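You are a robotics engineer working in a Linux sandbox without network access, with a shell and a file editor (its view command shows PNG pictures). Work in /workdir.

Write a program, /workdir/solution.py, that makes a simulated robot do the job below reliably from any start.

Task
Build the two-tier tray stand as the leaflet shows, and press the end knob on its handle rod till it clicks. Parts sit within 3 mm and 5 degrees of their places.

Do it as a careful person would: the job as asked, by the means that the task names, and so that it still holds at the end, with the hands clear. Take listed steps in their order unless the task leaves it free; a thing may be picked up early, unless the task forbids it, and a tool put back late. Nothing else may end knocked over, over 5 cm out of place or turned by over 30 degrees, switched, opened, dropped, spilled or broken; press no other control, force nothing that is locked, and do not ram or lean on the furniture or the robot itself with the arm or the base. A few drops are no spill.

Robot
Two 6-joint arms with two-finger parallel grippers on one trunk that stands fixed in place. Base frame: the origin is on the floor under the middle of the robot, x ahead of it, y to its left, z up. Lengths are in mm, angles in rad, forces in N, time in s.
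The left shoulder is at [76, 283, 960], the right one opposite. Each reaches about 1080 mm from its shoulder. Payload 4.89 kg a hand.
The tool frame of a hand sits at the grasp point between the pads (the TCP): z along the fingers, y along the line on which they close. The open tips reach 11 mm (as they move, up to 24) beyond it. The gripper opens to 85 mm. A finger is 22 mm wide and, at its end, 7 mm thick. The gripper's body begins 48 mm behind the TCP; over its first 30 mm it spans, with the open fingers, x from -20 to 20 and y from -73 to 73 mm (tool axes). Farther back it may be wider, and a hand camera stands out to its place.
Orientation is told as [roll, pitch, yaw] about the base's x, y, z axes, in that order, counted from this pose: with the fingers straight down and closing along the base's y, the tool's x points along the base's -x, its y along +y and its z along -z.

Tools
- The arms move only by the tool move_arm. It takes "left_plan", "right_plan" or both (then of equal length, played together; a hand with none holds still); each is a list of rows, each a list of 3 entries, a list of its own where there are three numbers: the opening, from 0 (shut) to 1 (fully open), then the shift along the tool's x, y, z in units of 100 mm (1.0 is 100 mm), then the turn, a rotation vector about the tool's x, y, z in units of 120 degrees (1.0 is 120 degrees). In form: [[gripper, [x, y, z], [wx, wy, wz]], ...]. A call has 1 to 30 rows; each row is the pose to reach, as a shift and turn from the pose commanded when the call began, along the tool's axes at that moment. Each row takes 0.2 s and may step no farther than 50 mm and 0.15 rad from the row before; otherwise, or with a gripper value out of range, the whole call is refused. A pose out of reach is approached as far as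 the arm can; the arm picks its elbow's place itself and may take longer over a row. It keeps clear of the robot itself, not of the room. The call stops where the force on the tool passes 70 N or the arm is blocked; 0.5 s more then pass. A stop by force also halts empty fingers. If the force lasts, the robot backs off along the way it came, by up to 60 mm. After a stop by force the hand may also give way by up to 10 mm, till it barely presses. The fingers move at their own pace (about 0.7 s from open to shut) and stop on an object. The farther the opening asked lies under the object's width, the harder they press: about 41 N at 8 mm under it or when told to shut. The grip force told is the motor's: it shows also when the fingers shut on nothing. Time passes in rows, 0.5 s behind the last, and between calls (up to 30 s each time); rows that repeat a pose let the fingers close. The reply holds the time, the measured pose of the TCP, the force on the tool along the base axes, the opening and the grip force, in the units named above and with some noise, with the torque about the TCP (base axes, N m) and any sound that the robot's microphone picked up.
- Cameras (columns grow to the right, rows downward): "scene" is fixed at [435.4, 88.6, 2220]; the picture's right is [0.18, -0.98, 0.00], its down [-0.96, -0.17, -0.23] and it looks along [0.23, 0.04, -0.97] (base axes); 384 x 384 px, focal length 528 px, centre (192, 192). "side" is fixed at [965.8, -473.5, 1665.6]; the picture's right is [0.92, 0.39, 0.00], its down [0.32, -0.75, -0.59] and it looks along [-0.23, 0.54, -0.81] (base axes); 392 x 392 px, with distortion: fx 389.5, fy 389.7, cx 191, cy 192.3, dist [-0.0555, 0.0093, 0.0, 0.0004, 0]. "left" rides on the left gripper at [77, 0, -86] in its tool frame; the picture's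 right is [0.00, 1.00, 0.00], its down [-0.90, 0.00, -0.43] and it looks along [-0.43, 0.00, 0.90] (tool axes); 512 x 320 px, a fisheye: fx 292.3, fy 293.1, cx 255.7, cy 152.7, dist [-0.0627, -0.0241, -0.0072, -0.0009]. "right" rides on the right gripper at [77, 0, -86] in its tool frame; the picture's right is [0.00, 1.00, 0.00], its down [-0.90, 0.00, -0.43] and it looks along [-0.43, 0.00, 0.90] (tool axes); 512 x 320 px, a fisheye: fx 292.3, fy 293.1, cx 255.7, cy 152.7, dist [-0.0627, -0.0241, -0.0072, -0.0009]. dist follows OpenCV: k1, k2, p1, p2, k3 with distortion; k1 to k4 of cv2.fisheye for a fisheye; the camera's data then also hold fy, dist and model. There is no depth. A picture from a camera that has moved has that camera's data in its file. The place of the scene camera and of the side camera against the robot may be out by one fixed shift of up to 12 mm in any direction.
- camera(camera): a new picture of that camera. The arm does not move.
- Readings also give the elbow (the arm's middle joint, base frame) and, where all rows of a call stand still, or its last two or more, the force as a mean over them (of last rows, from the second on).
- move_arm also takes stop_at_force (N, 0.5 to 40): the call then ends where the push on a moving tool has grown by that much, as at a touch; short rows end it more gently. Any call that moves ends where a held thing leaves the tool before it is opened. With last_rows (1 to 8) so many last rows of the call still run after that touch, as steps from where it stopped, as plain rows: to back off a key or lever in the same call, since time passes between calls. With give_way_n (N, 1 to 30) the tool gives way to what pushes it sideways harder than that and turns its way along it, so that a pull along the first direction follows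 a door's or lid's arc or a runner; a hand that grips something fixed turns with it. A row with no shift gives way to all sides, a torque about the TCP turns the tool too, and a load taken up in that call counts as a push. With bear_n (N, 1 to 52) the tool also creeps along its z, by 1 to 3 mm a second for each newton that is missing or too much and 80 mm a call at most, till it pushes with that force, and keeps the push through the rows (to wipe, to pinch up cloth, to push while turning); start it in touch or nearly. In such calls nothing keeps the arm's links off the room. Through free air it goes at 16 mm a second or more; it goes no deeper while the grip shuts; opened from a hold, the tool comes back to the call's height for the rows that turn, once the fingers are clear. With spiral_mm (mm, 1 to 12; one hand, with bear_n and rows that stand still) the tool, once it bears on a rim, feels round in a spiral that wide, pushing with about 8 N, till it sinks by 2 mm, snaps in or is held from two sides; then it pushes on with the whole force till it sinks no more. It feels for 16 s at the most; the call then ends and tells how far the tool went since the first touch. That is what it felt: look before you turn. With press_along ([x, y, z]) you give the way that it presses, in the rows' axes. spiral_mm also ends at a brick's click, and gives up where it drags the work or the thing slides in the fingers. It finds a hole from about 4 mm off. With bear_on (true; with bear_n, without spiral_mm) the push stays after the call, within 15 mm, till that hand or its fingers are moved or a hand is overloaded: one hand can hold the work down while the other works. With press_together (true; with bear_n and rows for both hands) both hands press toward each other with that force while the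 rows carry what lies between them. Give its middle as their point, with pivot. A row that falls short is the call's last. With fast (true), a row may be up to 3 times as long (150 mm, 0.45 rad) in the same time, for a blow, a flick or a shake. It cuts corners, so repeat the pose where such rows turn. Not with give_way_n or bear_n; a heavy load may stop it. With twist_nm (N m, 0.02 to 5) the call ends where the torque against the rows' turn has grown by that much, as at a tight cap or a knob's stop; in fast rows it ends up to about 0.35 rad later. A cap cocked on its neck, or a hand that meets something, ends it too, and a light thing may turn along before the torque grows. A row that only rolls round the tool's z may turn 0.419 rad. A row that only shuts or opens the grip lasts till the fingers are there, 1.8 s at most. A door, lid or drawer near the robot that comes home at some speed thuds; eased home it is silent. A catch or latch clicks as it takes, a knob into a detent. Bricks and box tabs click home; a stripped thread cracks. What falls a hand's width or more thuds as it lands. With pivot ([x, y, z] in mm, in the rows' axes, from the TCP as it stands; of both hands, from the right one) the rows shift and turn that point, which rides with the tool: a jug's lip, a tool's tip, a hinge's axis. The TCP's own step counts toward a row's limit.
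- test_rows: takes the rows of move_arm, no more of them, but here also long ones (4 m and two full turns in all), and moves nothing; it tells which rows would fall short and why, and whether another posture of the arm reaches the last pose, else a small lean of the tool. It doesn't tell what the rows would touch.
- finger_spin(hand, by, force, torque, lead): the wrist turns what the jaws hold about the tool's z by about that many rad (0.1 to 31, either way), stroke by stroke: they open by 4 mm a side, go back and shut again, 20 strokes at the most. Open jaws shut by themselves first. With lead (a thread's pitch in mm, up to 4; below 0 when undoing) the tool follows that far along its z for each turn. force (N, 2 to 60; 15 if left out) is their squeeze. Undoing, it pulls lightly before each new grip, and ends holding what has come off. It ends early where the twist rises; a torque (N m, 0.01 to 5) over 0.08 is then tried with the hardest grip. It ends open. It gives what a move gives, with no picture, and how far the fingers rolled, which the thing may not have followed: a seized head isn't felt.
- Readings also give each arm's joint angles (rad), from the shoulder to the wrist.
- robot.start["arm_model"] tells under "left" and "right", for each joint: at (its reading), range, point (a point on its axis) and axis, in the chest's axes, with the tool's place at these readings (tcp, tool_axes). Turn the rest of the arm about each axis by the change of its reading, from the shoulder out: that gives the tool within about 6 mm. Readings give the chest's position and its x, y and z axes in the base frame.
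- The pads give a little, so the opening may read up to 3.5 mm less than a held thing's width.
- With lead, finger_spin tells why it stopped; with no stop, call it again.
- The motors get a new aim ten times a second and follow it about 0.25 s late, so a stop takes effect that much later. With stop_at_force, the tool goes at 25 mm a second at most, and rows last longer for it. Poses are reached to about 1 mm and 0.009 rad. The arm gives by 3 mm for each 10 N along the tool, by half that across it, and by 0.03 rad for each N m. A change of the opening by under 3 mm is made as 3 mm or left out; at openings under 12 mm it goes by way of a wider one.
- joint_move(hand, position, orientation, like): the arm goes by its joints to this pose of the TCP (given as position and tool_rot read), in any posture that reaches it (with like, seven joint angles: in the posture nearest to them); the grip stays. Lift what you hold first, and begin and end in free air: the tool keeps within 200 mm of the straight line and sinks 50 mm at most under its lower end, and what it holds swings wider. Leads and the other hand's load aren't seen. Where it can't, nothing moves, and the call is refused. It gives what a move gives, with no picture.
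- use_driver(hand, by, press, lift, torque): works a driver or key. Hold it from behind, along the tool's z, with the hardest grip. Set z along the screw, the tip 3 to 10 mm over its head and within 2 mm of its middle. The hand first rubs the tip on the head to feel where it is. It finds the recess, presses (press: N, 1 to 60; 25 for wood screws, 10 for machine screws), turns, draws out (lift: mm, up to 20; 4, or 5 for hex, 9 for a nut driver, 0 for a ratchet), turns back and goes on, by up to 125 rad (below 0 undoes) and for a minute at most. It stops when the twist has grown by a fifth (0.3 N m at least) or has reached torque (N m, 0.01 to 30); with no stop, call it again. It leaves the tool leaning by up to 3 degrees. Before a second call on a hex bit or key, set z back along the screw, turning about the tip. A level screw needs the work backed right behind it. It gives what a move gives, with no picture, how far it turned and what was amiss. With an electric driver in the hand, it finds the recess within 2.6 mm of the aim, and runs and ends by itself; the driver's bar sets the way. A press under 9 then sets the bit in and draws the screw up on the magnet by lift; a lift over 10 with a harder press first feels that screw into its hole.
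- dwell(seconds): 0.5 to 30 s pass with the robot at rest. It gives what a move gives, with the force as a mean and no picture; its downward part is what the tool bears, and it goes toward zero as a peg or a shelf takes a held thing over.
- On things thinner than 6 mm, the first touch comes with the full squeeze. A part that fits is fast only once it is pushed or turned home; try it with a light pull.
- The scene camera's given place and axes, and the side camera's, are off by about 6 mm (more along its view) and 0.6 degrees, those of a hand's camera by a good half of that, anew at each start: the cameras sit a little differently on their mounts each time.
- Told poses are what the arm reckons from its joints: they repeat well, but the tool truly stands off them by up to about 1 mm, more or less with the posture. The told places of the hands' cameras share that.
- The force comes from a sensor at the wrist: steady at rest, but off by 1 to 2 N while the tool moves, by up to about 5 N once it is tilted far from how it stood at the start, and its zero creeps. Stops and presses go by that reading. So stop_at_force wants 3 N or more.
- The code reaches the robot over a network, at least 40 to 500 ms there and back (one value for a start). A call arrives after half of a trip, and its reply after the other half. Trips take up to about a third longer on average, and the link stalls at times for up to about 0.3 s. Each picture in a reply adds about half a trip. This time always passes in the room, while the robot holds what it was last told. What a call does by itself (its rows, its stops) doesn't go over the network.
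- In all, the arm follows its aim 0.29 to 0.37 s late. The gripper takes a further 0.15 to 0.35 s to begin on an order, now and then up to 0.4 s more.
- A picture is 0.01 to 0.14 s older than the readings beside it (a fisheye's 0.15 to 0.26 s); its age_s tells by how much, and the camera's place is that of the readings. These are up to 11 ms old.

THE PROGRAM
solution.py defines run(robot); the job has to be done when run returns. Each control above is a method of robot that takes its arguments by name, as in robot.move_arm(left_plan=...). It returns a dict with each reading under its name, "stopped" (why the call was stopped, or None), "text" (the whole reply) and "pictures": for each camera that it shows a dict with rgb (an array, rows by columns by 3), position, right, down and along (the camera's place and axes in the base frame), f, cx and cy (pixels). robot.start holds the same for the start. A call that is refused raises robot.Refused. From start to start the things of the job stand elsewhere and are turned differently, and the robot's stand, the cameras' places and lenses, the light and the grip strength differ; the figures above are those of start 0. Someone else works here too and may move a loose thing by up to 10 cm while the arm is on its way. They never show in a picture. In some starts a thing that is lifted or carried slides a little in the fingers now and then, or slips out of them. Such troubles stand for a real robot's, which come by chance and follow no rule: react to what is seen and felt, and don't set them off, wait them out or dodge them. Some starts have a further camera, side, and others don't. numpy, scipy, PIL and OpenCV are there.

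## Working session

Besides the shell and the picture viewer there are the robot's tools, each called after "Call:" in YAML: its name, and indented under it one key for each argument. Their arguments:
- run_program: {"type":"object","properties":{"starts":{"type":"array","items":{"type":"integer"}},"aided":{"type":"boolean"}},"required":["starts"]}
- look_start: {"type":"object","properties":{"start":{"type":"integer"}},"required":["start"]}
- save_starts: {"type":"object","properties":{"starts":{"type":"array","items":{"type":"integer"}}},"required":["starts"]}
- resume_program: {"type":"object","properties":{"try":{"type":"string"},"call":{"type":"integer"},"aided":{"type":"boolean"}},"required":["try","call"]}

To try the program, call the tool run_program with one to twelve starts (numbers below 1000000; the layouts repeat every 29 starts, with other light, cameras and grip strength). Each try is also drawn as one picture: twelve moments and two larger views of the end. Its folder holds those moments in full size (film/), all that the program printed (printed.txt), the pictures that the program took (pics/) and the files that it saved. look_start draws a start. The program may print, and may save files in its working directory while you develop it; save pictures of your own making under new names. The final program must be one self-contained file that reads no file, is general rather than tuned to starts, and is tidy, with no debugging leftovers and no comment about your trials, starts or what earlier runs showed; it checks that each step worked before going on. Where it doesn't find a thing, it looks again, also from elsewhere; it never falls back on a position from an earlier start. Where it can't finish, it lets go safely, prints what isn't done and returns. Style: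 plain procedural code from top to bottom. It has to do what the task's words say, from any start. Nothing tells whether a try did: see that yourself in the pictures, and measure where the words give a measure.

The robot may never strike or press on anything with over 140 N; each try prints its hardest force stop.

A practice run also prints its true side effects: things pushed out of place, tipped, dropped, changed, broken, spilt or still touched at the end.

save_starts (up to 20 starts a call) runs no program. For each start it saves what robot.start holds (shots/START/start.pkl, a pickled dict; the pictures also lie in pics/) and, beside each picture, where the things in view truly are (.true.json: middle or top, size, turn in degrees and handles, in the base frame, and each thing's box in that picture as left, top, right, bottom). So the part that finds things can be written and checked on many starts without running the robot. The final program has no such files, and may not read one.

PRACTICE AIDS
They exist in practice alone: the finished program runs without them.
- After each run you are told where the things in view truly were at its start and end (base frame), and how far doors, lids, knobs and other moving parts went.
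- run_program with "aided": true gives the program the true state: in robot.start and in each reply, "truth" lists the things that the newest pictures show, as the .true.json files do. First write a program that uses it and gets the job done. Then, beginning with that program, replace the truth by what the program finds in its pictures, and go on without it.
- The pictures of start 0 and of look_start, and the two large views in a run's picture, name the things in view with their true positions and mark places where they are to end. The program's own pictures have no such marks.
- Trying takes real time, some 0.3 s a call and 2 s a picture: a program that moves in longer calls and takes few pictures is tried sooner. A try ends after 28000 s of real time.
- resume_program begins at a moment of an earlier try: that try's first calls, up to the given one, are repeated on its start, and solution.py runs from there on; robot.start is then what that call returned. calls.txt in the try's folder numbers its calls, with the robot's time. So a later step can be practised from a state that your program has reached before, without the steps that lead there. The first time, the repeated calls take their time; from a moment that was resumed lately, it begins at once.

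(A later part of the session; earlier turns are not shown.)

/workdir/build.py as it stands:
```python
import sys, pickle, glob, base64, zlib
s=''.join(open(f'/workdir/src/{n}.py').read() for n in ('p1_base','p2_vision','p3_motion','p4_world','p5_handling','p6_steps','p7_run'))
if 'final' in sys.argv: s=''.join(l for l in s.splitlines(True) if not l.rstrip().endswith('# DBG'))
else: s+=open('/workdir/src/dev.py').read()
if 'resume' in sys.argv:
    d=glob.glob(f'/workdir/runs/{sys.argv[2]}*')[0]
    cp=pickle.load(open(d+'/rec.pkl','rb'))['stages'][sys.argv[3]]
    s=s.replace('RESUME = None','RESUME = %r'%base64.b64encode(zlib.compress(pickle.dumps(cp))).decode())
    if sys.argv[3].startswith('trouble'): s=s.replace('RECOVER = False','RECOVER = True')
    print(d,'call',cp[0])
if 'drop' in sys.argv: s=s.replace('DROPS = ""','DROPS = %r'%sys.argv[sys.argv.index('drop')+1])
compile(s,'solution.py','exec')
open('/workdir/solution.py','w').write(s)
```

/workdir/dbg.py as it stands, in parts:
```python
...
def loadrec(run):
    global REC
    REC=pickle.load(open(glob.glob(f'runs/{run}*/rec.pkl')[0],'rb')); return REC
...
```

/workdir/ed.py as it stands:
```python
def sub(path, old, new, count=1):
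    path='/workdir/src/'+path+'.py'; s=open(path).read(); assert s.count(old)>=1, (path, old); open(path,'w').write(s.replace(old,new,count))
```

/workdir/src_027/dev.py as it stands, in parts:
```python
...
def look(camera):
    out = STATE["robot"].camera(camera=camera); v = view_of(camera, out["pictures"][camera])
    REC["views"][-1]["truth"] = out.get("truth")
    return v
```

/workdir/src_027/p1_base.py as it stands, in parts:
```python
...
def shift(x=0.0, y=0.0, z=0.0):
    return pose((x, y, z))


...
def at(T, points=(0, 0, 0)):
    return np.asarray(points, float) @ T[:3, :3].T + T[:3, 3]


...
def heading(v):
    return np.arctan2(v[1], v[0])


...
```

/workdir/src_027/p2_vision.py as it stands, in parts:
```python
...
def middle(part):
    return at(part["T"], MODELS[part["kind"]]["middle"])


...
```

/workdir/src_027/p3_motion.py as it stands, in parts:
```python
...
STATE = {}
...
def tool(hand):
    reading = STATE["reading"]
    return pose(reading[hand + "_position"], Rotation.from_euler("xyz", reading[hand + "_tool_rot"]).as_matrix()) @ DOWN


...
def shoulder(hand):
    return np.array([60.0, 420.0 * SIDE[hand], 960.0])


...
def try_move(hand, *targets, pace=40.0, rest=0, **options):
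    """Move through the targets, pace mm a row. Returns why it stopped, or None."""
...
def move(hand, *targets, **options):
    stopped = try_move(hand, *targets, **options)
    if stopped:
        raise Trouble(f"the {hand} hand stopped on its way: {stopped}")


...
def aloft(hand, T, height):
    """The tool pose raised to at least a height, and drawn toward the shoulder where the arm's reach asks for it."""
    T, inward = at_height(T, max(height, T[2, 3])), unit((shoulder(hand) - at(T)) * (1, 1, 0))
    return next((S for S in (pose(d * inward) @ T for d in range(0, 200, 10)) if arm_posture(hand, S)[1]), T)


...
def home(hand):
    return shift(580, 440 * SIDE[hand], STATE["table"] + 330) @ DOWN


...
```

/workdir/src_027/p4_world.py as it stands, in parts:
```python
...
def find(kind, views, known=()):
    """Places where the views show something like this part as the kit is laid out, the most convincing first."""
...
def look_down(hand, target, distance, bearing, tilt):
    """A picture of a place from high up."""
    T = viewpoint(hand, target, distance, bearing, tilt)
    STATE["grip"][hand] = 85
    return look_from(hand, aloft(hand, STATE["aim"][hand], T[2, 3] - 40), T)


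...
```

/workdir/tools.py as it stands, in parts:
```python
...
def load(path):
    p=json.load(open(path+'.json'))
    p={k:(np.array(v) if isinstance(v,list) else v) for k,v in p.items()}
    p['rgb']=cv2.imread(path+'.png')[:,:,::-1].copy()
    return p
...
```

```bash
cd /workdir && cat src/p4_world.py
```

```text
# ---------------------------------------------------------------- the stand so far

def level(T):
    """A tray's pose laid level, with x pointing away from the robot."""
    return pose(at(T)) @ turn(Z * wrap(heading(T[:3, 0]), np.pi))


def seat(name):
    return STATE["stand"] @ SEATS[name]


def placed(name):
    """Where a part of the stand was last seen."""
    return STATE["stand"] @ STATE["built"][name]


def built_parts():
    return [make_part(kind_of(name), placed(name), 1.0, 0.01) for name in STATE["built"]]


def free_seats(kind):
    return [seat(name) for name in SEATS if kind_of(name) == kind and name not in STATE["built"] and name != "wide"]


def on_its_way_in(part):
    """Whether the part stands in line with its seat."""
    misses = [inverse(T) @ part["T"] for T in free_seats(part["kind"])]
    return any(np.linalg.norm(miss[:2, 3]) < 8 and miss[2, 2] > 0.97 for miss in misses)


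def gap_to(parts, points, radius=0.0):
    """How far balls round the points stay from the parts; less than nothing inside them."""
    gap = 1000.0
    for part in parts:
        local = at(inverse(part["T"]), points)
        for box in MODELS[part["kind"]]["boxes"]:
            beyond = np.maximum(np.min(box, 0) - local, local - np.max(box, 0))
            gap = min(gap, (np.linalg.norm(np.maximum(beyond, 0), axis=1) + np.minimum(beyond.max(1), 0) - radius).min())
    return gap


def gap_to_stand(hand, T, width):
    """How far the hand, its camera and its wrist stay from what is built so far."""
    joints = arm_posture(hand, T)[0]
    links = np.vstack([np.linspace(a, b, 8) for a, b in zip(joints, joints[1:])])
    own = at(T, box_points(hand_boxes(width), 14))
    return gap_to(built_parts(), np.vstack([own, links, at(T @ STATE["camera"][hand])]),
                  np.r_[np.zeros(len(own)), np.full(len(links), 55), 32])


def watch(hand, spots):
    """The hand's pictures from spots given in the stand's frame: target, distance, bearing, tilt."""
    stand, poses, views = STATE["stand"], [], []
    for target, distance, bearing, tilt in spots:
        for further in range(0, 200, 15):
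            T = viewpoint(hand, at(stand, target), distance + further, heading(stand[:3, 0]) + bearing, tilt)
            if gap_to_stand(hand, T, 85) > 25:
                break
        poses.append(T)
    for T in sorted(poses, key=lambda T: np.linalg.norm(at(T) - at(tool(hand)))):
        start = STATE["aim"][hand]
        ways = [[start @ shift(z=-back), T @ shift(z=-back), T] for back in (0, 40, 80, 120)]
        ways.append([aloft(hand, S, STATE["table"] + 320) for S in (start, T)] + [T])
        way = next((way for way in ways if min(gap_to_stand(hand, S, 85) for S in path(hand, *way[:2], 30)) > 20), ways[-1])
        STATE["grip"][hand] = 85
        views.append(look_from(hand, *([T] if way is ways[0] else way)))
    return views


def measure(views, loose=None):
    """Fit the stand and one part that is not yet in it to the views; note where the stand's parts are."""
    MODELS["stand"] = stand_model(STATE["built"])
    trials = []
    for doubt in (1.0, 3.5):
        stand = make_part("stand", at_height(level(STATE["stand"]), STATE["table"]), (1.5 * doubt, 1.5 * doubt, 1.0),
                          (0.002, 0.002, 0.008 * doubt))
        others = [dict(loose, sigma=loose["sigma"] * doubt)] if loose else []
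        fit([stand, *others], views, slack=(0.7, 0.003), screens=[p for p in built_parts() if p["kind"] == "rod"])
        note("  measured", at(stand["T"]), heading(stand["T"][:3, 0]) * 100, [(p["score"], p["seen"]) for p in [stand, *others]])  # DBG
        if all(convincing(p, 0.1 * (p["kind"] == "knob")) for p in [stand, *others]):
            trials.append([stand, *others])
            if stand["score"] > 0.7:
                break
    if not trials:
        raise Trouble("the parts are not where they should be")
    stand, *others = max(trials, key=lambda parts: sum(p["score"] for p in parts))
    STATE["stand"] = stand["T"]
    parts = {}
    for name in STATE["built"]:
        spread, twist = {"wide": (0.05, 1e-4), "upright": ((0.3, 0.3, 0.2), (0.006, 0.002, 0.01)),
                         "narrow": ((0.6, 0.6, 0.2), 0.003), "rod": ((0.6, 2.0, 0.4), 0.003)}[kind_of(name)]
        T = placed(name) if name == "rod" else seat(name)
        parts[name] = make_part(kind_of(name), T, spread, twist, None if name == "rod" else at(T))
    fit([*parts.values(), *others], views, slack=(0.7, 0.003), reaches=(2.0, 1.5, 1.2), search=False)
    STATE["built"] = {name: inverse(stand["T"]) @ part["T"] for name, part in parts.items()}
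    note("    parts", {n: (p["score"], int(p["seen"]), at(inverse(seat(n)) @ p["T"], 200 * Z * (p["kind"] == "upright")) - 200 * Z * (p["kind"] == "upright")) for n, p in parts.items()})  # DBG
    return others[0] if loose else None


def check_seat(name, views):
    """Count the part as built once the views show it at its seat."""
    part = measure(views, make_part(kind_of(name), seat(name), 1.2, 0.01))
    centre = MODELS[part["kind"]]["middle"]
    miss = inverse(seat(name)) @ part["T"]
    note("seated", name, at(miss, centre) - centre, turn_of(miss))  # DBG
    tolerance = 4.5 if MODELS[part["kind"]]["barrels"] else 2.8
    if np.linalg.norm(at(miss, centre) - centre) > tolerance or np.linalg.norm(turn_of(miss)[:2]) > 0.07:
        raise Trouble(f"the {name} does not sit in its place")
    STATE["built"][name] = inverse(STATE["stand"]) @ part["T"]
    del STATE["leads"][part["kind"]][:1]


# ---------------------------------------------------------------- the table and the loose parts on it

FLAT, ON_SIDE, UPSIDE_DOWN = turn(X * np.pi / 2), turn(Y * np.pi / 2), turn(Y * np.pi)
LAID_OUT = {"upright": shift(z=21) @ FLAT, "rod": shift(z=24) @ ON_SIDE}       # on their rests
RESTING = {"wide": [np.eye(4)], "narrow": [np.eye(4), shift(z=60) @ ON_SIDE, shift(z=TRAY_HEIGHT) @ UPSIDE_DOWN],
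           "upright": [shift(z=5) @ FLAT, shift(z=23) @ ON_SIDE], "rod": [shift(z=5.85) @ turn(Y * (np.pi / 2 - 0.025))],
           "knob": [np.eye(4), shift(z=13) @ ON_SIDE, shift(z=KNOB) @ UPSIDE_DOWN]}


def stands_free(part, known, below=4):
    """Whether the part keeps out of the table and the known parts."""
    points = middle(part)[None] if MODELS[part["kind"]]["barrels"] else body(part["kind"], part["T"])
    return gap_to(known, points + 5 * Z) > -2.5 and points[:, 2].min() > STATE["table"] - below


def find(kind, views, known=()):
    """Places where the views show something like this part as the kit is laid out, the most convincing first."""
    found = []
    for match, T in candidates(views, kind, shift(z=STATE["table"]) @ LAID_OUT.get(kind, np.eye(4)), 4, known):
        height = 0.5 if kind == "knob" else 2
        part = make_part(kind, T, (5, 5, 1.5 * height), (0.004, 0.004, 0.03))
        fit([part], views, slack=(1.0, 0.003), screens=known)
        note("  candidate", kind, middle(part), match, part["score"], part["seen"])  # DBG
        if stands_free(part, known, 15):
            found.append(dict(part, merit=match + part["score"], sigma=np.array([3, 3, height, 0.006, 0.006, 0.02])))
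    return sorted(found, key=lambda part: -part["merit"])


def look_again(part, views):
    """The lying part as the views show it, or None where it is no longer there."""
    again = dict(part, guess=part["T"])
    fit([again], views, screens=built_parts())
    note("  again", part["kind"], middle(again), again["score"], again["seen"])  # DBG
    return again if convincing(again) else None


def look_down(hand, target, distance, bearing, tilt):
    """A picture of a place from high up."""
    T = viewpoint(hand, target, distance, bearing, tilt)
    STATE["grip"][hand] = 85
    return look_from(hand, aloft(hand, STATE["aim"][hand], T[2, 3] - 40), T)


def sweep(hand):
    """Pictures of the hand's half of the table."""
    spots = ((720, 120, 0.1), (870, 270, 0.25), (720, 390, 0.1))
    return [look_down(hand, (x, 70 + y * SIDE[hand], STATE["table"]), 440, 0.0, tilt) for x, y, tilt in spots]


def survey():
    """Fresh pictures of the whole table, taken by the empty hands; these end parked."""
    STATE["views"], STATE["close_views"] = [], []
    for hand in SIDE:
        park(OTHER[hand])
        if hand not in STATE["held"]:
            STATE["views"] += sweep(hand)
            park(hand)


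def onlooker(place):
    """The empty hand that is better placed to look at a place; the other makes way."""
    hand = OTHER[next(iter(STATE["held"]))] if STATE["held"] else "left" if place[1] > 0 else "right"
    park(OTHER[hand])
    return hand


def look_closely(place):
    """Pictures of a place from above and from two sides, the steepest first."""
    hand = onlooker(place)
    target, ahead = at(inverse(STATE["stand"]), place), heading(place - shoulder(hand)) - heading(STATE["stand"][:3, 0])
    views = watch(hand, [(target, 340, ahead, 0.1), (target, 300, ahead + 0.8, 0.6), (target, 300, ahead - 0.8, 0.6)])
    STATE["close_views"] += views
    return sorted(views, key=lambda view: view["T"][2, 2])


def strewn(kind, T, place, count):
    """Poses like T all round a place, turned any way about the vertical."""
    centre = at(T, MODELS[kind]["middle"])
    steps = RANDOM.uniform(-1, 1, (count, 6)) * (160, 160, 0, 0, 0, np.pi) + np.r_[(place - centre)[:2], 0, 0, 0, 0]
    return scattered(T, centre, steps)


def sunk(kind, T, count):
    """Poses round T in which the part has come down with one end and leans on the stand with the other."""
    poses = scattered(T, at(T, MODELS[kind]["middle"]), RANDOM.uniform(-1, 1, (count, 6)) * (70, 120, 0, 1.15, 0.35, 0.45))
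    lowest = (poses[:, 2, :3] @ box_points(MODELS[kind]["boxes"]).T).min(1)
    poses[:, 2, 3] = STATE["table"] + RANDOM.uniform(0, 25, count) - lowest
    return poses


def bore_shows(knob, views):
    """Above nothing where the views show the knob's bored end dark in its middle, and its other end not."""
    total = 0.0
    for view in views:
        for height, sign in ((0, 1), (KNOB, -1)):
            points = at(knob["T"], np.vstack([height * Z, ring_points(height * Z, 8.5, X, X)[:, :3]]))
            facing, pixels = sign * unit(points[0] - at(view["T"])) @ knob["T"][:3, 2], project(view, points)
            if facing > 0.25 and in_picture(view, pixels[0]) and not hidden(view, points[:1], built_parts())[0]:
                red = read_pixels(view["rgb"][..., 0], pixels[None])[0]
                total += sign * facing * (0.72 - red[0] / np.median(red[1:]))
    return total


def knob_in(views, place):
    """The best fit of a knob near a place: on an end, on its side or leaning, with its bore where the views show it."""
    flat = [Z] + [turn(Z * angle)[:3, 0] for angle in np.arange(6) * np.pi / 6]
    leaning = [turn(Z * angle)[:3, 0] + 0.9 * Z for angle in np.arange(8) * np.pi / 4]
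    knobs = []
    for axes, twist in ((flat, (0.03, 0.03, 0.2)), (leaning, (0.15, 0.15, 0.2))):
        for axis in axes:
            knob = make_part("knob", pose(place) @ swing(Z, axis) @ shift(z=-KNOB / 2), 4, twist)
            fit([knob], views, screens=built_parts())
            T = knob["T"] @ UPSIDE_DOWN @ shift(z=-KNOB) if bore_shows(knob, views) < 0 else knob["T"]
            knobs.append(make_part("knob", T, 2, np.minimum(twist, 0.1)))
            fit(knobs[-1:], views, search=False, screens=built_parts())
            note("  tried knob", middle(knobs[-1]), T[:3, 2], knobs[-1]["score"], knobs[-1]["seen"], bore_shows(knobs[-1], views))  # DBG
        best = max(knobs, key=lambda knob: knob["score"])
        if not 0.35 < best["score"] < 0.72:
            break
    return best


def lying_near(kind, place, views):
    """The part that the views show lying nearest to a place, however it lies, or None."""
    known = built_parts()
    found = [knob_in(views, place)] if kind == "knob" else []
    if not found or found[0]["score"] < 0.72:
        for T in RESTING[kind]:
            poses = strewn(kind, shift(z=STATE["table"] + 12 * (kind in LAID_OUT)) @ T, place, 300000 // len(RESTING[kind]))
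            fits = best_fits(kind, poses, views, known)
            found += [knob_in(views, middle(part)) for part in fits[:2]] if kind == "knob" else fits
            if max(part["score"] for part in found) > 0.9:
                break
    if kind == "knob" and max(part["score"] for part in found) < 0.72:
        found += [knob_in(views, middle(part)) for part in find(kind, views, known)]
    found = [part for part in found if convincing(part, -0.07 * (kind == "knob")) and stands_free(part, known)]
    if not found:
        return None
    nearest = min(found, key=lambda part: np.linalg.norm(middle(part) - place) / 400 - part["score"])
    return max((part for part in found if np.linalg.norm(middle(part) - middle(nearest)) < 20), key=evidence)


def search_round(lead):
    """The part round the place where it was last seen, caught in the stand or else below, or None."""
    kind, place = lead["kind"], middle(lead)
    if place[2] > STATE["table"] + 70:
        views = look_closely(place)
        caught = np.array([lead["T"]] + [T @ shift(z=z) for T in free_seats(kind) for z in range(0, 300, 5)])
        for poses in [caught, sunk(kind, lead["T"], 300000)] if kind == "narrow" else [caught]:
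            for part in filter(convincing, best_fits(kind, poses, views, built_parts())):
                if on_its_way_in(part) or (kind != "knob" and stands_free(part, built_parts())):
                    return part
    place[2] = STATE["table"] + (110 if kind == "narrow" else 13)
    part = lying_near(kind, place, look_closely(place))
    if part and kind == "knob" and np.linalg.norm(middle(part) - place) > 50:
        part = knob_in(look_closely(middle(part)), middle(part))
        return part if convincing(part, -0.07) else None
    return part


def locate(kind):
    """A loose part of this kind: follow up the leads to it, then those of a new look over the table."""
    leads = STATE["leads"][kind]
    for afresh in (False, True):
        if afresh:
            survey()
            leads[:] = find(kind, STATE["views"], built_parts())[:3] + [make_part(kind, STATE["stand"], 3, 0.02)]
        while leads:
            part = leads[0] if convincing(leads[0]) and kind != "knob" else search_round(leads[0])
            if part:
                note("located", kind, middle(part), part["T"][:3, 2], part["T"][:3, 0], part["score"])  # DBG
                leads[0] = part
                return part
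            del leads[0]
    raise Trouble(f"no {kind} is to be seen")


def cells_of(points):
    return np.clip(np.round((points[..., :2] - GRID[0, 0]) / CELL), 0, np.array(GRID.shape[:2]) - 1).astype(int)


def room_map(own):
    """For each grid cell, the distance to the nearest thing on the table other than the part own."""
    free, in_sight = np.zeros((2,) + GRID.shape[:2], bool)
    for view in STATE["views"] + STATE["close_views"]:
        seen, known = top_map(view, view["table"], STATE["table"] + 1, [own])
        free |= seen > 0.5
        in_sight |= known
    outside = np.ones(GRID.shape[:2], np.uint8)
    for box in MODELS[own["kind"]]["boxes"]:
        cv2.fillConvexPoly(outside, cv2.convexHull(cells_of(at(own["T"], box_points([box])))[:, ::-1].astype(np.int32)), 0)
    beside = cv2.distanceTransform(outside, cv2.DIST_L2, 3) * CELL
    free |= (beside < 9) | ((beside < 30) & ~in_sight)
    free = cv2.morphologyEx(free.astype(np.uint8), cv2.MORPH_CLOSE, np.ones((3, 3), np.uint8))
    return cv2.distanceTransform(free, cv2.DIST_L2, 5) * CELL


def room_at(room, points):
    return room[tuple(np.moveaxis(cells_of(points), -1, 0))].min(initial=1000)


# ---------------------------------------------------------------- getting one's bearings

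def find_wall(views):
    """The wall stands just beyond the table's left edge."""
    green = sum(top_map(view, view["table"], STATE["table"])[0] > 0.5 for view in views) > 0
    green = cv2.morphologyEx(green.astype(np.uint8), cv2.MORPH_OPEN, np.ones((7, 7), np.uint8))
    _, labels, sizes, _ = cv2.connectedComponentsWithStats(green)
    table = labels == 1 + sizes[1:, cv2.CC_STAT_AREA].argmax()
    return np.percentile([GRID[0, row, 1].max() for row in table if row.any()], 60) + WALL_GAP


def sight_wide_tray(hand, views):
    """The wide tray in the hand's views, or else in new ones of the places where the scene camera shows the like."""
    trays = list(filter(convincing, find("wide", views)))
    if not trays:
        for lead in find("wide", [look("scene")])[:2]:
            trays += filter(convincing, find("wide", [look_down(hand, middle(lead), 440, 0.0, 0.15)]))
    if not trays:
        raise Trouble("the wide tray is not to be seen")
    return max(trays, key=lambda tray: tray["score"])


def calibrate(hand, tray):
    """Find how the hand's camera really sits, from pictures of the wide tray taken from several sides."""
    ahead = heading(middle(tray) - shoulder(hand))
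    views, outlines = [], []
    corners = box_points(MODELS["wide"]["boxes"][1:3])
    for bearing, tilt, roll in ((0.0, 0.3, 1.2), (0.6, 0.75, 0.0), (-0.6, 0.75, 0.0), (0.0, 0.3, -1.2)):
        views.append(look_from(hand, viewpoint(hand, middle(tray), 300, ahead + bearing, tilt, roll)))
        alone = make_part("wide", tray["T"], 6, 0.012)
        fit([alone], views[-1:])
        note("calib", hand, alone["score"], at(alone["T"]), turn_of(alone["T"]))  # DBG
        if not convincing(alone):
            raise Trouble("the wide tray is not where it was seen")
        outlines.append(project(views[-1], at(alone["T"], corners)))
    flat = pose(at(tray["T"])) @ turn(Z * heading(tray["T"][:3, 0]))

    def poses(s):
        return pose(s[:3]) @ turn(s[3:6] / 500), flat @ pose(s[6:9]) @ turn(Z * s[9] / 500)

    def misfit(s):
        mount, T = poses(s)
        pixels = [project(dict(view, T=view["T"] @ mount), at(T, corners)) for view in views]
        return np.r_[np.ravel(np.subtract(pixels, outlines)), s[:6] / 4]

    mount, T = poses(least_squares(misfit, np.zeros(10), loss="soft_l1").x)
    for reaches_px in ((3.0, 2.0, 1.5), (2.0, 1.5, 1.2)):
        tray = make_part("wide", level(T), 4, (1e-4, 1e-4, 0.02))
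        mount = mount @ refine([tray], [dict(view, T=view["T"] @ mount) for view in views], slack=(0.4, 0.001),
                               mount_slack=(3.0, 0.007), reaches=reaches_px)
        T = tray["T"]
    note("mount", hand, at(mount), turn_of(mount), tray["score"], at(tray["T"]), turn_of(tray["T"]))  # DBG
    if tray["score"] < 0.75:
        raise Trouble("the pictures of the wide tray do not agree")
    return tray, views, mount


def get_bearings():
    """Calibrate both hand cameras, measure the table and see where the parts lie."""
    views, heights = [], []
    for hand in SIDE:
        park(hand)
    for hand in SIDE:
        own = sweep(hand)
        tray, close, mount = calibrate(hand, sight_wide_tray(hand, own))
        STATE["mount"][hand] = STATE["mount"][hand] @ mount
        views.append([dict(view, T=view["T"] @ mount) for view in own + close])
        heights.append(tray["T"][2, 3])
        park(hand)
    STATE.update(views=views[0][:3] + views[1][:3], close_views=views[0][3:] + views[1][3:],
                 table=np.mean(heights), stand=level(tray["T"]))
    STATE["wall"] = find_wall(views[0][:3])
    note("wall", STATE["wall"])  # DBG
    STATE["leads"] = {kind: find(kind, STATE["views"], [tray])[:2] for kind in RESTING if kind != "wide"}
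    STATE["leads"]["wide"] = [tray]
```

View /workdir/runs/030_start68/film.png

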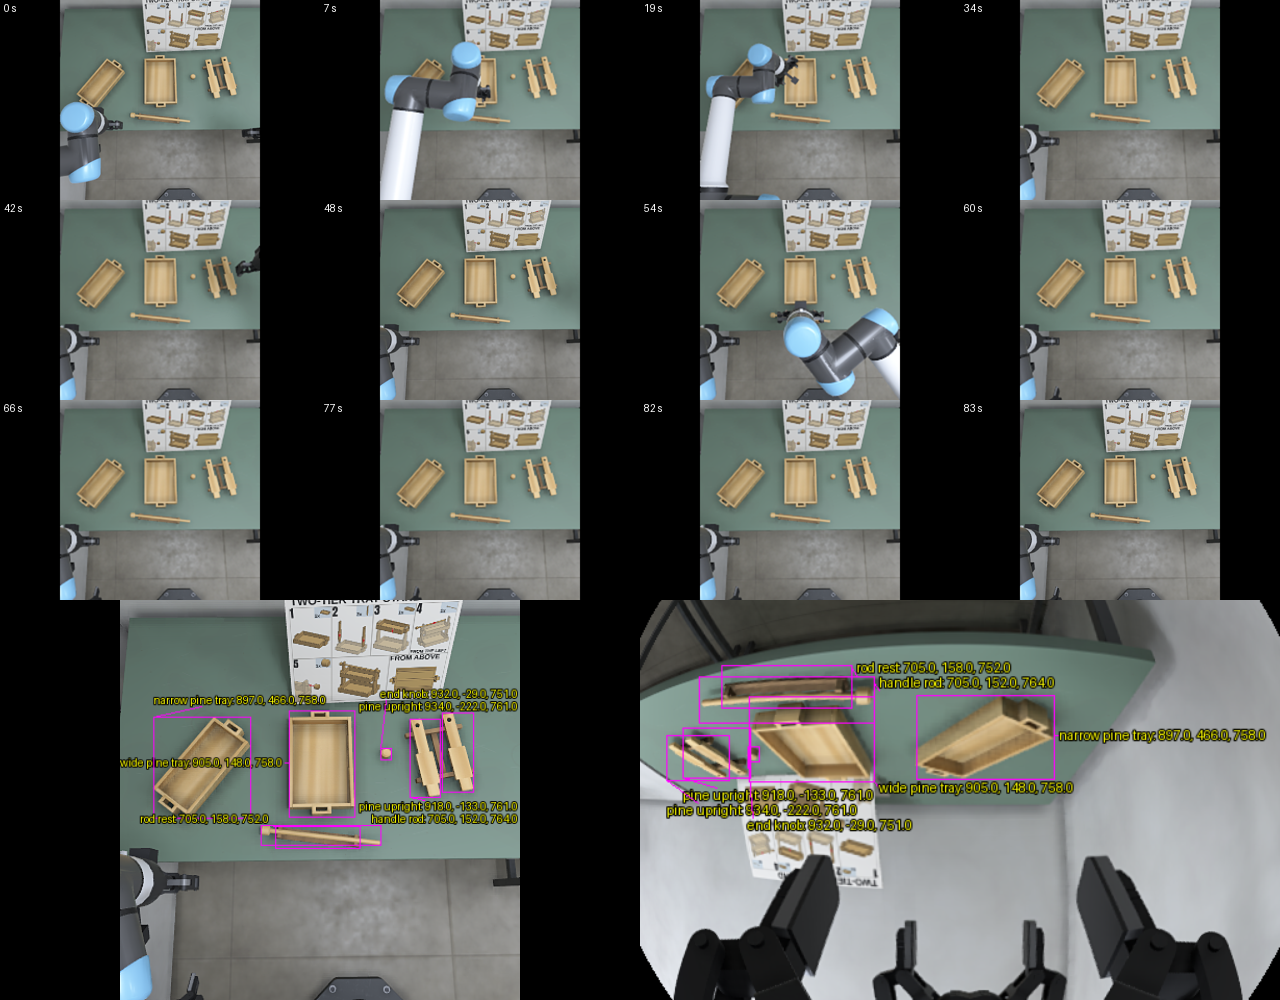

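```bash
cd /workdir && cat src/dev.py; cat t_off.py; ls runs/030_start68 runs/030_start68/pics runs/030_start68/film
```

```text
# ================================================================ development only
import pickle, os, copy, traceback, time
np.set_printoptions(suppress=True, precision=3, linewidth=200)
LOG = open("log.txt", "w")
REC = dict(views=[], fits=[], kept={}, stages={})
CALLS = [0]
def _fmt(a):
    if isinstance(a, (float, np.floating)): return "%.2f" % a
    if isinstance(a, np.ndarray): return str(a.round(4 if np.abs(a).max() < 0.1 else 2).tolist())
    if isinstance(a, (list, tuple)): return "(" + " ".join(map(_fmt, a)) + ")"
    if isinstance(a, dict): return " ".join("%s:%s" % (k, _fmt(v)) for k, v in a.items())
    return str(a)
def note(*a):
    print("%d/f%d" % (CALLS[0], len(REC["fits"]) - 1), *map(_fmt, a), file=LOG, flush=True)
def keep(name, v): REC["kept"][name] = v
def stage(name):
    note("=== stage", name, "t", STATE["reading"].get("time_s"))
    cp = {k: copy.deepcopy(v) for k, v in STATE.items() if k not in ("robot", "reading", "views", "close_views")}
    for k in ("views", "close_views"):
        cp[k] = [dict(REC["views"][v["id"]], T=v["T"]) for v in STATE.get(k, [])]
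    REC["stages"].setdefault(name, (CALLS[0], cp))
RESUME = None
_wake = wake
def wake(robot):
    if RESUME is None: return _wake(robot)
    import base64, zlib
    CALLS[0], cp = pickle.loads(zlib.decompress(base64.b64decode(RESUME)))
    STATE.update(cp, robot=robot, reading=robot.start)
    for k in ("views", "close_views"):
        STATE[k] = []
        for r in cp[k]:
            v = make_view(r["picture"], np.eye(4), r["hands"], r["tint"]); v["T"] = r["T"]; v["id"] = len(REC["views"])
            REC["views"].append(r); STATE[k].append(v)
    if "left_position" not in robot.start: STATE["reading"] = robot.dwell(seconds=0.5)
    STATE.setdefault("makeshift", False); STATE.setdefault("clicked", False)
    if RECOVER: recover(not_done()[0], 1)
RECOVER = False
class _Link:
    def __init__(s, r): s.r = r; s.start = r.start; s.Refused = r.Refused
    def __getattr__(s, n):
        def f(*a, **k):
            CALLS[0] += 1
            out = getattr(s.r, n)(*a, **k)
            extra = [l for l in out.get("text", "").split("\n") if l and not l.startswith(("time_s", "left_", "right_", "chest", "left joints", "right joints", "taken"))]
            if out.get("stopped") or extra: note("  !", n, out.get("stopped"), extra)
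            return out
        return f
_view_of, _fit, _run = view_of, fit, run
def view_of(camera, picture):
    v = _view_of(camera, picture); v["id"] = len(REC["views"])
    REC["views"].append(dict(picture=picture, hands=v["hands"], tint=v["tint"], camera=camera, call=CALLS[0], T=v["T"]))
    return v
def fit(parts, views, **o):
    before = copy.deepcopy(parts)
    out = _fit(parts, views, **o)
    REC["fits"].append(dict(before=before, after=copy.deepcopy(parts), views=[(v["id"], v["T"]) for v in views], options=copy.deepcopy(o), built=list(STATE["built"])))
    return out
def run(robot):
    t0 = time.time()
    try: _run(_Link(robot))
    except Exception:
        note(traceback.format_exc()); print(traceback.format_exc()[-300:])
    finally:
        note("done", STATE["reading"].get("time_s"), "real", time.time() - t0, "cpu", time.process_time())
        pickle.dump(REC, open("rec.pkl", "wb"))
DROPS = ""
_play, _HOLD = play, {}
def play(plans, **o):
    if DROPS and not _HOLD:
        r = STATE["robot"].start
        rng = np.random.default_rng(int(abs(r["left_position"][1] * 10 + r["right_position"][0] * 1000)) + len(DROPS))
        for item in DROPS.split(","):
            kind, hand, chance, low, high = item.split(":")
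            _HOLD[kind, hand] = rng.uniform(float(low), float(high)) if rng.random() < float(chance) else 1e9
        note("DROP PLAN", _HOLD)
    for hand, (kind, _) in list(STATE["held"].items()):
        if (kind, hand) in _HOLD and list(plans) == [hand] and len(STATE["held"]) == 1:
            _HOLD[kind, hand] -= len(plans[hand])
            if _HOLD[kind, hand] < 0:
                k = max(1, len(plans[hand]) + int(_HOLD[kind, hand])); _HOLD[kind, hand] = 1e9
                _play({hand: plans[hand][:k]}, **o)
                note("TEST DROP", kind, hand, middle(held_part(hand)), held_part(hand)["T"][:3, 2])
                row = lambda w: {hand + "_plan": [[min(1, w / 85), [0, 0, 0], [0, 0, 0]]]}
                STATE["robot"].move_arm(**row(opening(hand) + 14)); STATE["robot"].move_arm(**row(0))
                _play({hand: [STATE["aim"][hand]]})
                return _play({hand: plans[hand][k - 1:]}, **o)
    return _play(plans, **o)
_look = look
def look(camera):
    out = STATE["robot"].camera(camera=camera); v = view_of(camera, out["pictures"][camera])
    REC["views"][-1]["truth"] = out.get("truth")
    return v
exec(open('dbg.py').read())
for n in ('p3_motion','p4_world','p5_handling','p6_steps','p7_run'): exec(open(f'src/{n}.py').read())
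def note(*a): pass
def stage(*a): pass
def keep(*a): pass
class _R: pass
def boot(s):
    r=_R(); r.start=pickle.load(open(f'shots/{s}/start.pkl','rb')); wake(r); return r
def restore(run,name,s=0):
    R=loadrec(run); boot(s); cp=R['stages'][name][1]
    STATE.update({k:v for k,v in cp.items() if k not in('views','close_views')})
    for k in ('views','close_views'):
        STATE[k]=[]
        for r in cp[k]:
            v=make_view(r['picture'],np.eye(4),r['hands'],r['tint']); v['T']=r['T']; STATE[k].append(v)
    return R
def frames(run,idx,cols=2,k=1.5):
    fs=sorted(glob.glob(f'runs/{run}*/film/*'))
    cv2.imwrite('v/a.png',stack([cv2.resize(cv2.imread(fs[i]),None,fx=k,fy=k) for i in idx],cols))
runs/030_start68:
calls.txt
film
film.png
log.txt
pics
printed.txt
rec.pkl
solution.py

runs/030_start68/film:
00_0s.png
01_7s.png
02_19s.png
03_34s.png
04_42s.png
05_48s.png
06_54s.png
07_60s.png
08_66s.png
09_77s.png
10_82s.png
11_83s.png

runs/030_start68/pics:
000_left.json
000_left.png
000_right.json
000_right.png
000_scene.json
000_scene.png
000_side.json
000_side.png
005_left.json
005_left.png
007_left.json
007_left.png
009_left.json
009_left.png
012_left.json
012_left.png
014_left.json
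014_left.png
017_left.json
017_left.png
019_left.json
019_left.png
023_right.json
023_right.png
026_right.json
026_right.png
028_right.json
028_right.png
029_scene.json
029_scene.png
032_right.json
032_right.png
```

```bash
cd /workdir && cat > t68.py <<'E'
exec(open('/workdir/t_off.py').read())
R=loadrec('030_start68')
for v in R['views']:
    print(v['call'],v['camera'],[ (at(T).round(0).tolist()) for T,o in v['hands']], v['T'][:3,3].round(0), v['T'][:3,2].round(2))
for k,(c,cp) in R['stages'].items():
    print(k,c,{h:(at(T).round(0),T[:3,2].round(2),T[:3,0].round(2)) for h,T in cp['aim'].items()})
print(open('runs/030_start68/log.txt').read()[-200:])
E
python3 t68.py; cat runs/030_start68/pics/000_right.json | head -30
```

```text
4 left [[735.0, 190.0, 1079.0], [580.0, -440.0, 1070.0]] [ 676.  190. 1178.] [ 0.25 -0.   -0.97]
6 left [[834.0, 341.0, 1078.0], [580.0, -440.0, 1070.0]] [ 761.  341. 1167.] [ 0.39 -0.   -0.92]
8 left [[735.0, 461.0, 1079.0], [580.0, -440.0, 1070.0]] [ 676.  460. 1178.] [ 0.25 -0.   -0.97]
10 left [[880.0, 201.0, 944.0], [579.0, -440.0, 1070.0]] [ 821.  172. 1039.] [ 0.37  0.03 -0.93]
12 left [[811.0, 118.0, 929.0], [579.0, -440.0, 1070.0]] [708.  87. 972.] [ 0.75  0.22 -0.62]
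14 left [[846.0, 222.0, 930.0], [580.0, -440.0, 1070.0]] [780. 306. 973.] [ 0.48 -0.62 -0.62]
16 left [[852.0, 114.0, 945.0], [579.0, -440.0, 1070.0]] [ 821.  171. 1039.] [ 0.28 -0.24 -0.93]
19 right [[580.0, 440.0, 1070.0], [735.0, -52.0, 1077.0]] [ 676.  -50. 1177.] [ 0.25 -0.   -0.97]
21 right [[580.0, 440.0, 1070.0], [834.0, -201.0, 1076.0]] [ 761. -200. 1166.] [ 0.39 -0.   -0.92]
23 right [[580.0, 440.0, 1070.0], [735.0, -320.0, 1078.0]] [ 676. -320. 1178.] [ 0.25 -0.   -0.97]
24 scene [[580.0, 440.0, 1070.0], [735.0, -320.0, 1078.0]] [ 552.  159. 1866.] [ 0.21 -0.   -0.98]
26 right [[580.0, 440.0, 1070.0], [669.0, 155.0, 1156.0]] [ 569.  156. 1213.] [ 0.7  -0.   -0.71]
bearings 0 {'left': (array([ 635.,  363., 1059.]), array([-0.,  0., -1.]), array([-1.,  0.,  0.])), 'right': (array([ 603., -204., 1071.]), array([ 0.,  0., -1.]), array([-1.,  0.,  0.]))}
trouble wide 0 27 {'left': (array([ 580.,  440., 1070.]), array([ 0.,  0., -1.]), array([-1., -0.,  0.])), 'right': (array([ 409.,  432., 1043.]), array([ 0.72,  0.  , -0.69]), array([-0.69,  0.  , -0.72]))}
trouble wide 1 31 {'left': (array([ 580.,  440., 1070.]), array([ 0.,  0., -1.]), array([-1., -0.,  0.])), 'right': (array([ 410.,  432., 1045.]), array([ 0.72,  0.  , -0.69]), array([-0.69,  0.  , -0.72]))}
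trouble wide 2 35 {'left': (array([ 580.,  440., 1070.]), array([ 0.,  0., -1.]), array([-1., -0.,  0.])), 'right': (array([ 410.,  432., 1045.]), array([ 0.72,  0.  , -0.69]), array([-0.69,  0.  , -0.72]))}
trouble wide 3 39 {'left': (array([ 580.,  440., 1070.]), array([ 0.,  0., -1.]), array([-1., -0.,  0.])), 'right': (array([ 410.,  432., 1045.]), array([ 0.72,  0.  , -0.69]), array([-0.69,  0.  , -0.72]))}
trouble wide 4 43 {'left': (array([ 580.,  440., 1070.]), array([ 0.,  0., -1.]), array([-1., -0.,  0.])), 'right': (array([ 410.,  432., 1045.]), array([ 0.72,  0.  , -0.69]), array([-0.69,  0.  , -0.72]))}
trouble wide 5 47 {'left': (array([ 580.,  440., 1070.]), array([ 0.,  0., -1.]), array([-1., -0.,  0.])), 'right': (array([ 410.,  432., 1045.]), array([ 0.72,  0.  , -0.69]), array([-0.69,  0.  , -0.72]))}
end 52 {'left': (array([ 580.,  440., 1070.]), array([ 0.,  0., -1.]), array([-1., -0.,  0.])), 'right': (array([ 410.,  432., 1045.]), array([ 0.72,  0.  , -0.69]), array([-0.69,  0.  , -0.72]))}
and out of reach, approached as far as the arm can: row 1 (row 1: the arm would meet the other arm; short by 30.0 mm and 0.0 rad))
52/f19 === stage end t 83.20
52/f19 done 83.20 real 106.79 cpu 15.32

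{"position": [526.1, -203.6, 1157.9], "right": [-0.0001, 1.0, -0.0005], "down": [0.9027, 0.0002, 0.4302], "along": [0.4302, -0.0005, -0.9027], "f": 292.3, "cx": 255.7, "cy": 152.7, "fy": 293.1, "dist": [-0.0627, -0.0241, -0.0072, -0.0009], "model": "fisheye", "age_s": 0.227}
```

```bash
cd /workdir && rm -f v/a.png && python3 -c "
import cv2,glob,numpy as np
fs=['023_right','026_right','028_right','032_right']
im=[cv2.imread('runs/030_start68/pics/%s.png'%f) for f in fs]
cv2.imwrite('v/a.png',np.vstack([np.hstack(im[:2]),np.hstack(im[2:])]))"
```

```text
(no output)
```

View /workdir/v/a.png

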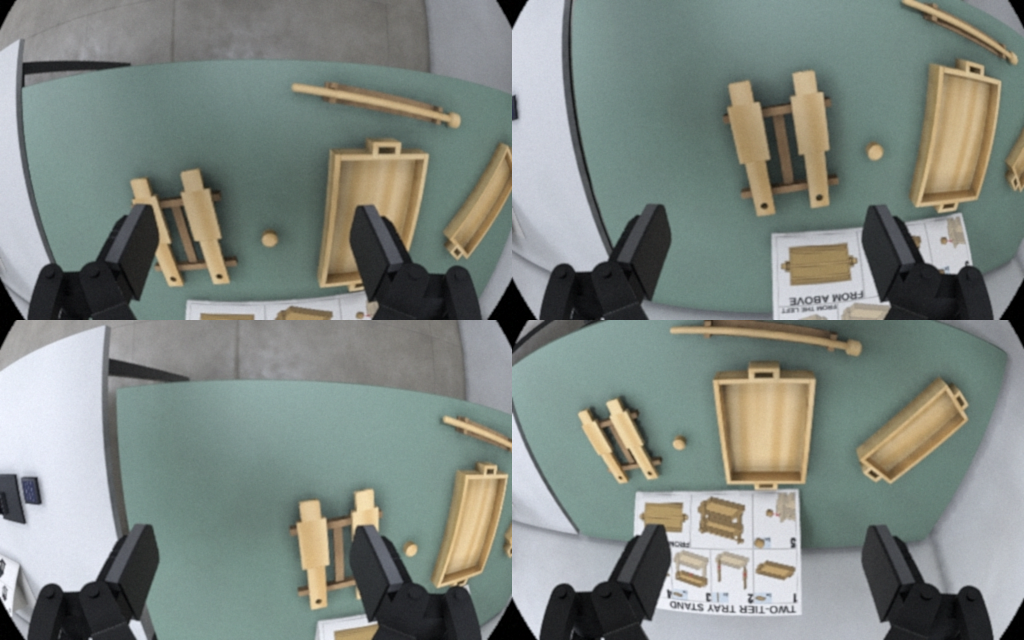

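```bash
cd /workdir && cp -r src src_030 && cat > e1.py <<'E'
from ed import sub
sub('p4_world','''    trays = list(filter(convincing, find("wide", views)))
    if not trays:
        for lead in find("wide", [look("scene")])[:2]:
            trays += filter(convincing, find("wide", [look_down(hand, middle(lead), 440, 0.0, 0.15)]))
    if not trays:
''','''    trays = list(filter(convincing, find("wide", views)))
    leads = [] if trays else find("wide", [look("scene")])[:2]
    while leads and not trays:
        place = middle(leads.pop(0))
        trays = list(filter(convincing, find("wide", [look_down(hand, place, 440, heading(place - shoulder(hand)), 0.15)])))
    if not trays:
''')
sub('p3_motion','''        move(hand, aloft(hand, back @ start, STATE["table"] + 280), home(hand))
''','''        if try_move(hand, aloft(hand, back @ start, STATE["table"] + 280), home(hand)):
            move(hand, aloft(hand, STATE["aim"][hand], STATE["table"] + 280), home(hand))
''')
E
python3 e1.py && python3 build.py resume 030_start68 "trouble wide 0"
```

```text
/workdir/runs/030_start68 call 27
```

Call:
resume_program:
  try: "030_start68"
  call: 27
  aided: true

```text
start 68: the program ran to its end; ended at 65 s after 5 calls; force stops 0; side effects: none; picture: runs/031_start68/film.png
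truly, at the start (base frame, mm): wide pine tray middle [905.0, 148.0, 758.0], turned -180.0 degrees; narrow pine tray middle [897.0, 466.0, 758.0], turned -37.0 degrees; pine upright middle [918.0, -133.0, 761.0], turned -170.0 degrees; pine upright middle [934.0, -222.0, 761.0], turned -170.0 degrees; handle rod middle [705.0, 152.0, 764.0], turned 173.0 degrees; end knob middle [932.0, -29.0, 751.0], turned 133.0 degrees; rod rest middle [705.0, 158.0, 752.0], turned -97.0 degrees
truly, at the end (base frame, mm): wide pine tray middle [905.0, 148.0, 758.0], turned -180.0 degrees; narrow pine tray middle [897.0, 466.0, 758.0], turned -37.0 degrees; pine upright middle [918.0, -133.0, 761.0], turned -170.0 degrees; pine upright middle [934.0, -222.0, 761.0], turned -170.0 degrees; handle rod middle [705.0, 152.0, 764.0], turned 173.0 degrees; end knob middle [932.0, -29.0, 751.0], turned 133.0 degrees; rod rest middle [705.0, 158.0, 752.0], turned -97.0 degrees
][hand], STATE["table"] + 280), home(hand))
    ~~~~^^^^^^^^^^^^^^^^^^^^^^^^^^^^^^^^^^^^^^^^^^^^^^^^^^^^^^^^^^^^^^^^^^^^^^^^^
  File "solution.py", line 762, in move
    raise Trouble(f"the {hand} hand stopped on its way: {stopped}")
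<run_path>.Trouble: the right hand stopped on its way: fell short
```

```bash
cd /workdir && cat runs/031_start68/log.txt | cut -c1-260; python3 - <<'E'
import pickle
s=pickle.load(open('/workdir/shots/10/start.pkl','rb'))
import numpy as np
for h in ('left','right'):
    m=s['arm_model'][h]
    print(h, m if not isinstance(m,dict) else {k:v for k,v in m.items()})
E
```

```text
30/f-1   ! move_arm None (right hand out of reach, approached as far as the arm can: row 1 (row 1: the arm would meet the other arm; short by 12.0 mm and 0.0 rad))
31/f-1   ! move_arm None (right hand out of reach, approached as far as the arm can: row 1 (row 1: the arm would meet the other arm; short by 30.0 mm and 0.0 rad))
32/f-1   ! move_arm None (right hand out of reach, approached as far as the arm can: row 1 (row 1: the arm would meet the other arm; short by 10.0 mm and 0.0 rad))
32/f-1 Traceback (most recent call last):
  File "solution.py", line 2175, in run
    try: _run(_Link(robot))
         ~~~~^^^^^^^^^^^^^^
  File "solution.py", line 2091, in run
    wake(robot)
    ~~~~^^^^^^^
  File "solution.py", line 2151, in wake
    if RECOVER: recover(not_done()[0], 1)
                ~~~~~~~^^^^^^^^^^^^^^^^^^
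  File "solution.py", line 2042, in recover
    clear_hands()
    ~~~~~~~~~~~^^
  File "solution.py", line 2015, in clear_hands
    park(hand)
    ~~~~^^^^^^
  File "solution.py", line 816, in park
    move(hand, aloft(hand, STATE["aim"][hand], STATE["table"] + 280), home(hand))
    ~~~~^^^^^^^^^^^^^^^^^^^^^^^^^^^^^^^^^^^^^^^^^^^^^^^^^^^^^^^^^^^^^^^^^^^^^^^^^
  File "solution.py", line 762, in move
    raise Trouble(f"the {hand} hand stopped on its way: {stopped}")
<run_path>.Trouble: the right hand stopped on its way: fell short

32/f-1 done 64.80 real 2.58 cpu 0.55
left {'at': [0.08674, 0.03613, 0.0, 1.6729, 1.70885, 1.57062, 0.08709], 'range': [[-2.96706, 2.96706], [-1.65806, 1.95477], [0.0, 0.0], [0.03491, 2.86234], [-1.15192, 4.76475], [-2.96706, 2.96706], [-3.05433, 3.05433]], 'point': [[60.0, 420.0, 0.0], [48.1, 282.5, 0.0], [48.1, 282.5, 0.0], [74.7, 411.7, 424.7], [461.5, 378.1, 370.7], [450.5, 251.6, 370.7], [550.1, 242.9, 270.6]], 'axis': [[0.0, 0.0, -1.0], [0.0866, 0.9962, 0.0], [0.0, 0.0, 0.0], [0.0866, 0.9962, 0.0], [-0.0866, -0.9962, 0.0], [0.9962, -0.0866, -0.0003], [0.0003, 0.0001, 1.0]], 'slides': [False, False, False, False, False, False, False], 'tcp': [550.1, 242.9, 128.6], 'tool_axes': [[-1.0, -0.0004, 0.0003], [-0.0004, 1.0, -0.0001], [-0.0003, -0.0001, -1.0]]}
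right {'at': [0.23736, 0.09844, 0.0, 1.72788, 1.82666, 1.5708, 0.23719], 'range': [[-2.96706, 2.96706], [-1.65806, 1.95477], [0.0, 0.0], [0.03491, 2.86234], [-1.15192, 4.76475], [-2.96706, 2.96706], [-3.05433, 3.05433]], 'point': [[60.0, -420.0, 0.0], [27.5, -285.9, 0.0], [27.5, -285.9, 0.0], [99.0, -403.4, 422.9], [467.6, -314.2, 323.8], [437.8, -190.7, 323.8], [535.0, -167.2, 223.9]], 'axis': [[0.0, 0.0, 1.0], [-0.2352, 0.972, 0.0], [0.0, 0.0, 0.0], [-0.2352, 0.972, 0.0], [0.2352, -0.972, 0.0], [-0.972, -0.2352, -0.0003], [0.0003, 0.0001, -1.0]], 'slides': [False, False, False, False, False, False, False], 'tcp': [535.0, -167.2, 81.8], 'tool_axes': [[-1.0, -0.0001, -0.0003], [-0.0001, 1.0, 0.0001], [0.0003, 0.0001, -1.0]]}
```

```bash
cd /workdir && cat > e1.py <<'E'
from ed import sub
sub('p3_motion','''            move(hand, aloft(hand, STATE["aim"][hand], STATE["table"] + 280), home(hand))
''','''            move(hand, shift(z=max(0, STATE["table"] + 280 - tool(hand)[2, 3])) @ tool(hand), home(hand))
''')
E
python3 e1.py && python3 build.py resume 030_start68 "trouble wide 0"
```

```text
/workdir/runs/030_start68 call 27
```

Call:
resume_program:
  try: "030_start68"
  call: 27
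  aided: true

```text
start 68: the program ran to its end; ended at 900 s after 409 calls; force stops 0; side effects: none; picture: runs/032_start68/film.png
truly, at the start (base frame, mm): wide pine tray middle [905.0, 148.0, 758.0], turned -180.0 degrees; narrow pine tray middle [897.0, 466.0, 758.0], turned -37.0 degrees; pine upright middle [918.0, -133.0, 761.0], turned -170.0 degrees; pine upright middle [934.0, -222.0, 761.0], turned -170.0 degrees; handle rod middle [705.0, 152.0, 764.0], turned 173.0 degrees; end knob middle [932.0, -29.0, 751.0], turned 133.0 degrees; rod rest middle [705.0, 158.0, 752.0], turned -97.0 degrees
truly, at the end (base frame, mm): wide pine tray middle [850.0, 141.0, 758.0], turned -90.0 degrees; narrow pine tray middle [849.0, 140.0, 883.0], turned -90.0 degrees; pine upright middle [850.0, 10.0, 855.0], turned -90.0 degrees; pine upright middle [850.0, 272.0, 855.0], turned -90.0 degrees; handle rod middle [850.0, 145.0, 945.0], turned 0.0 degrees; end knob middle [850.0, -9.0, 945.0], turned 180.0 degrees; rod rest middle [705.0, 158.0, 752.0], turned -97.0 degrees
knob: the part slipped out of the right hand
knob: the hands cannot get at the knob
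```

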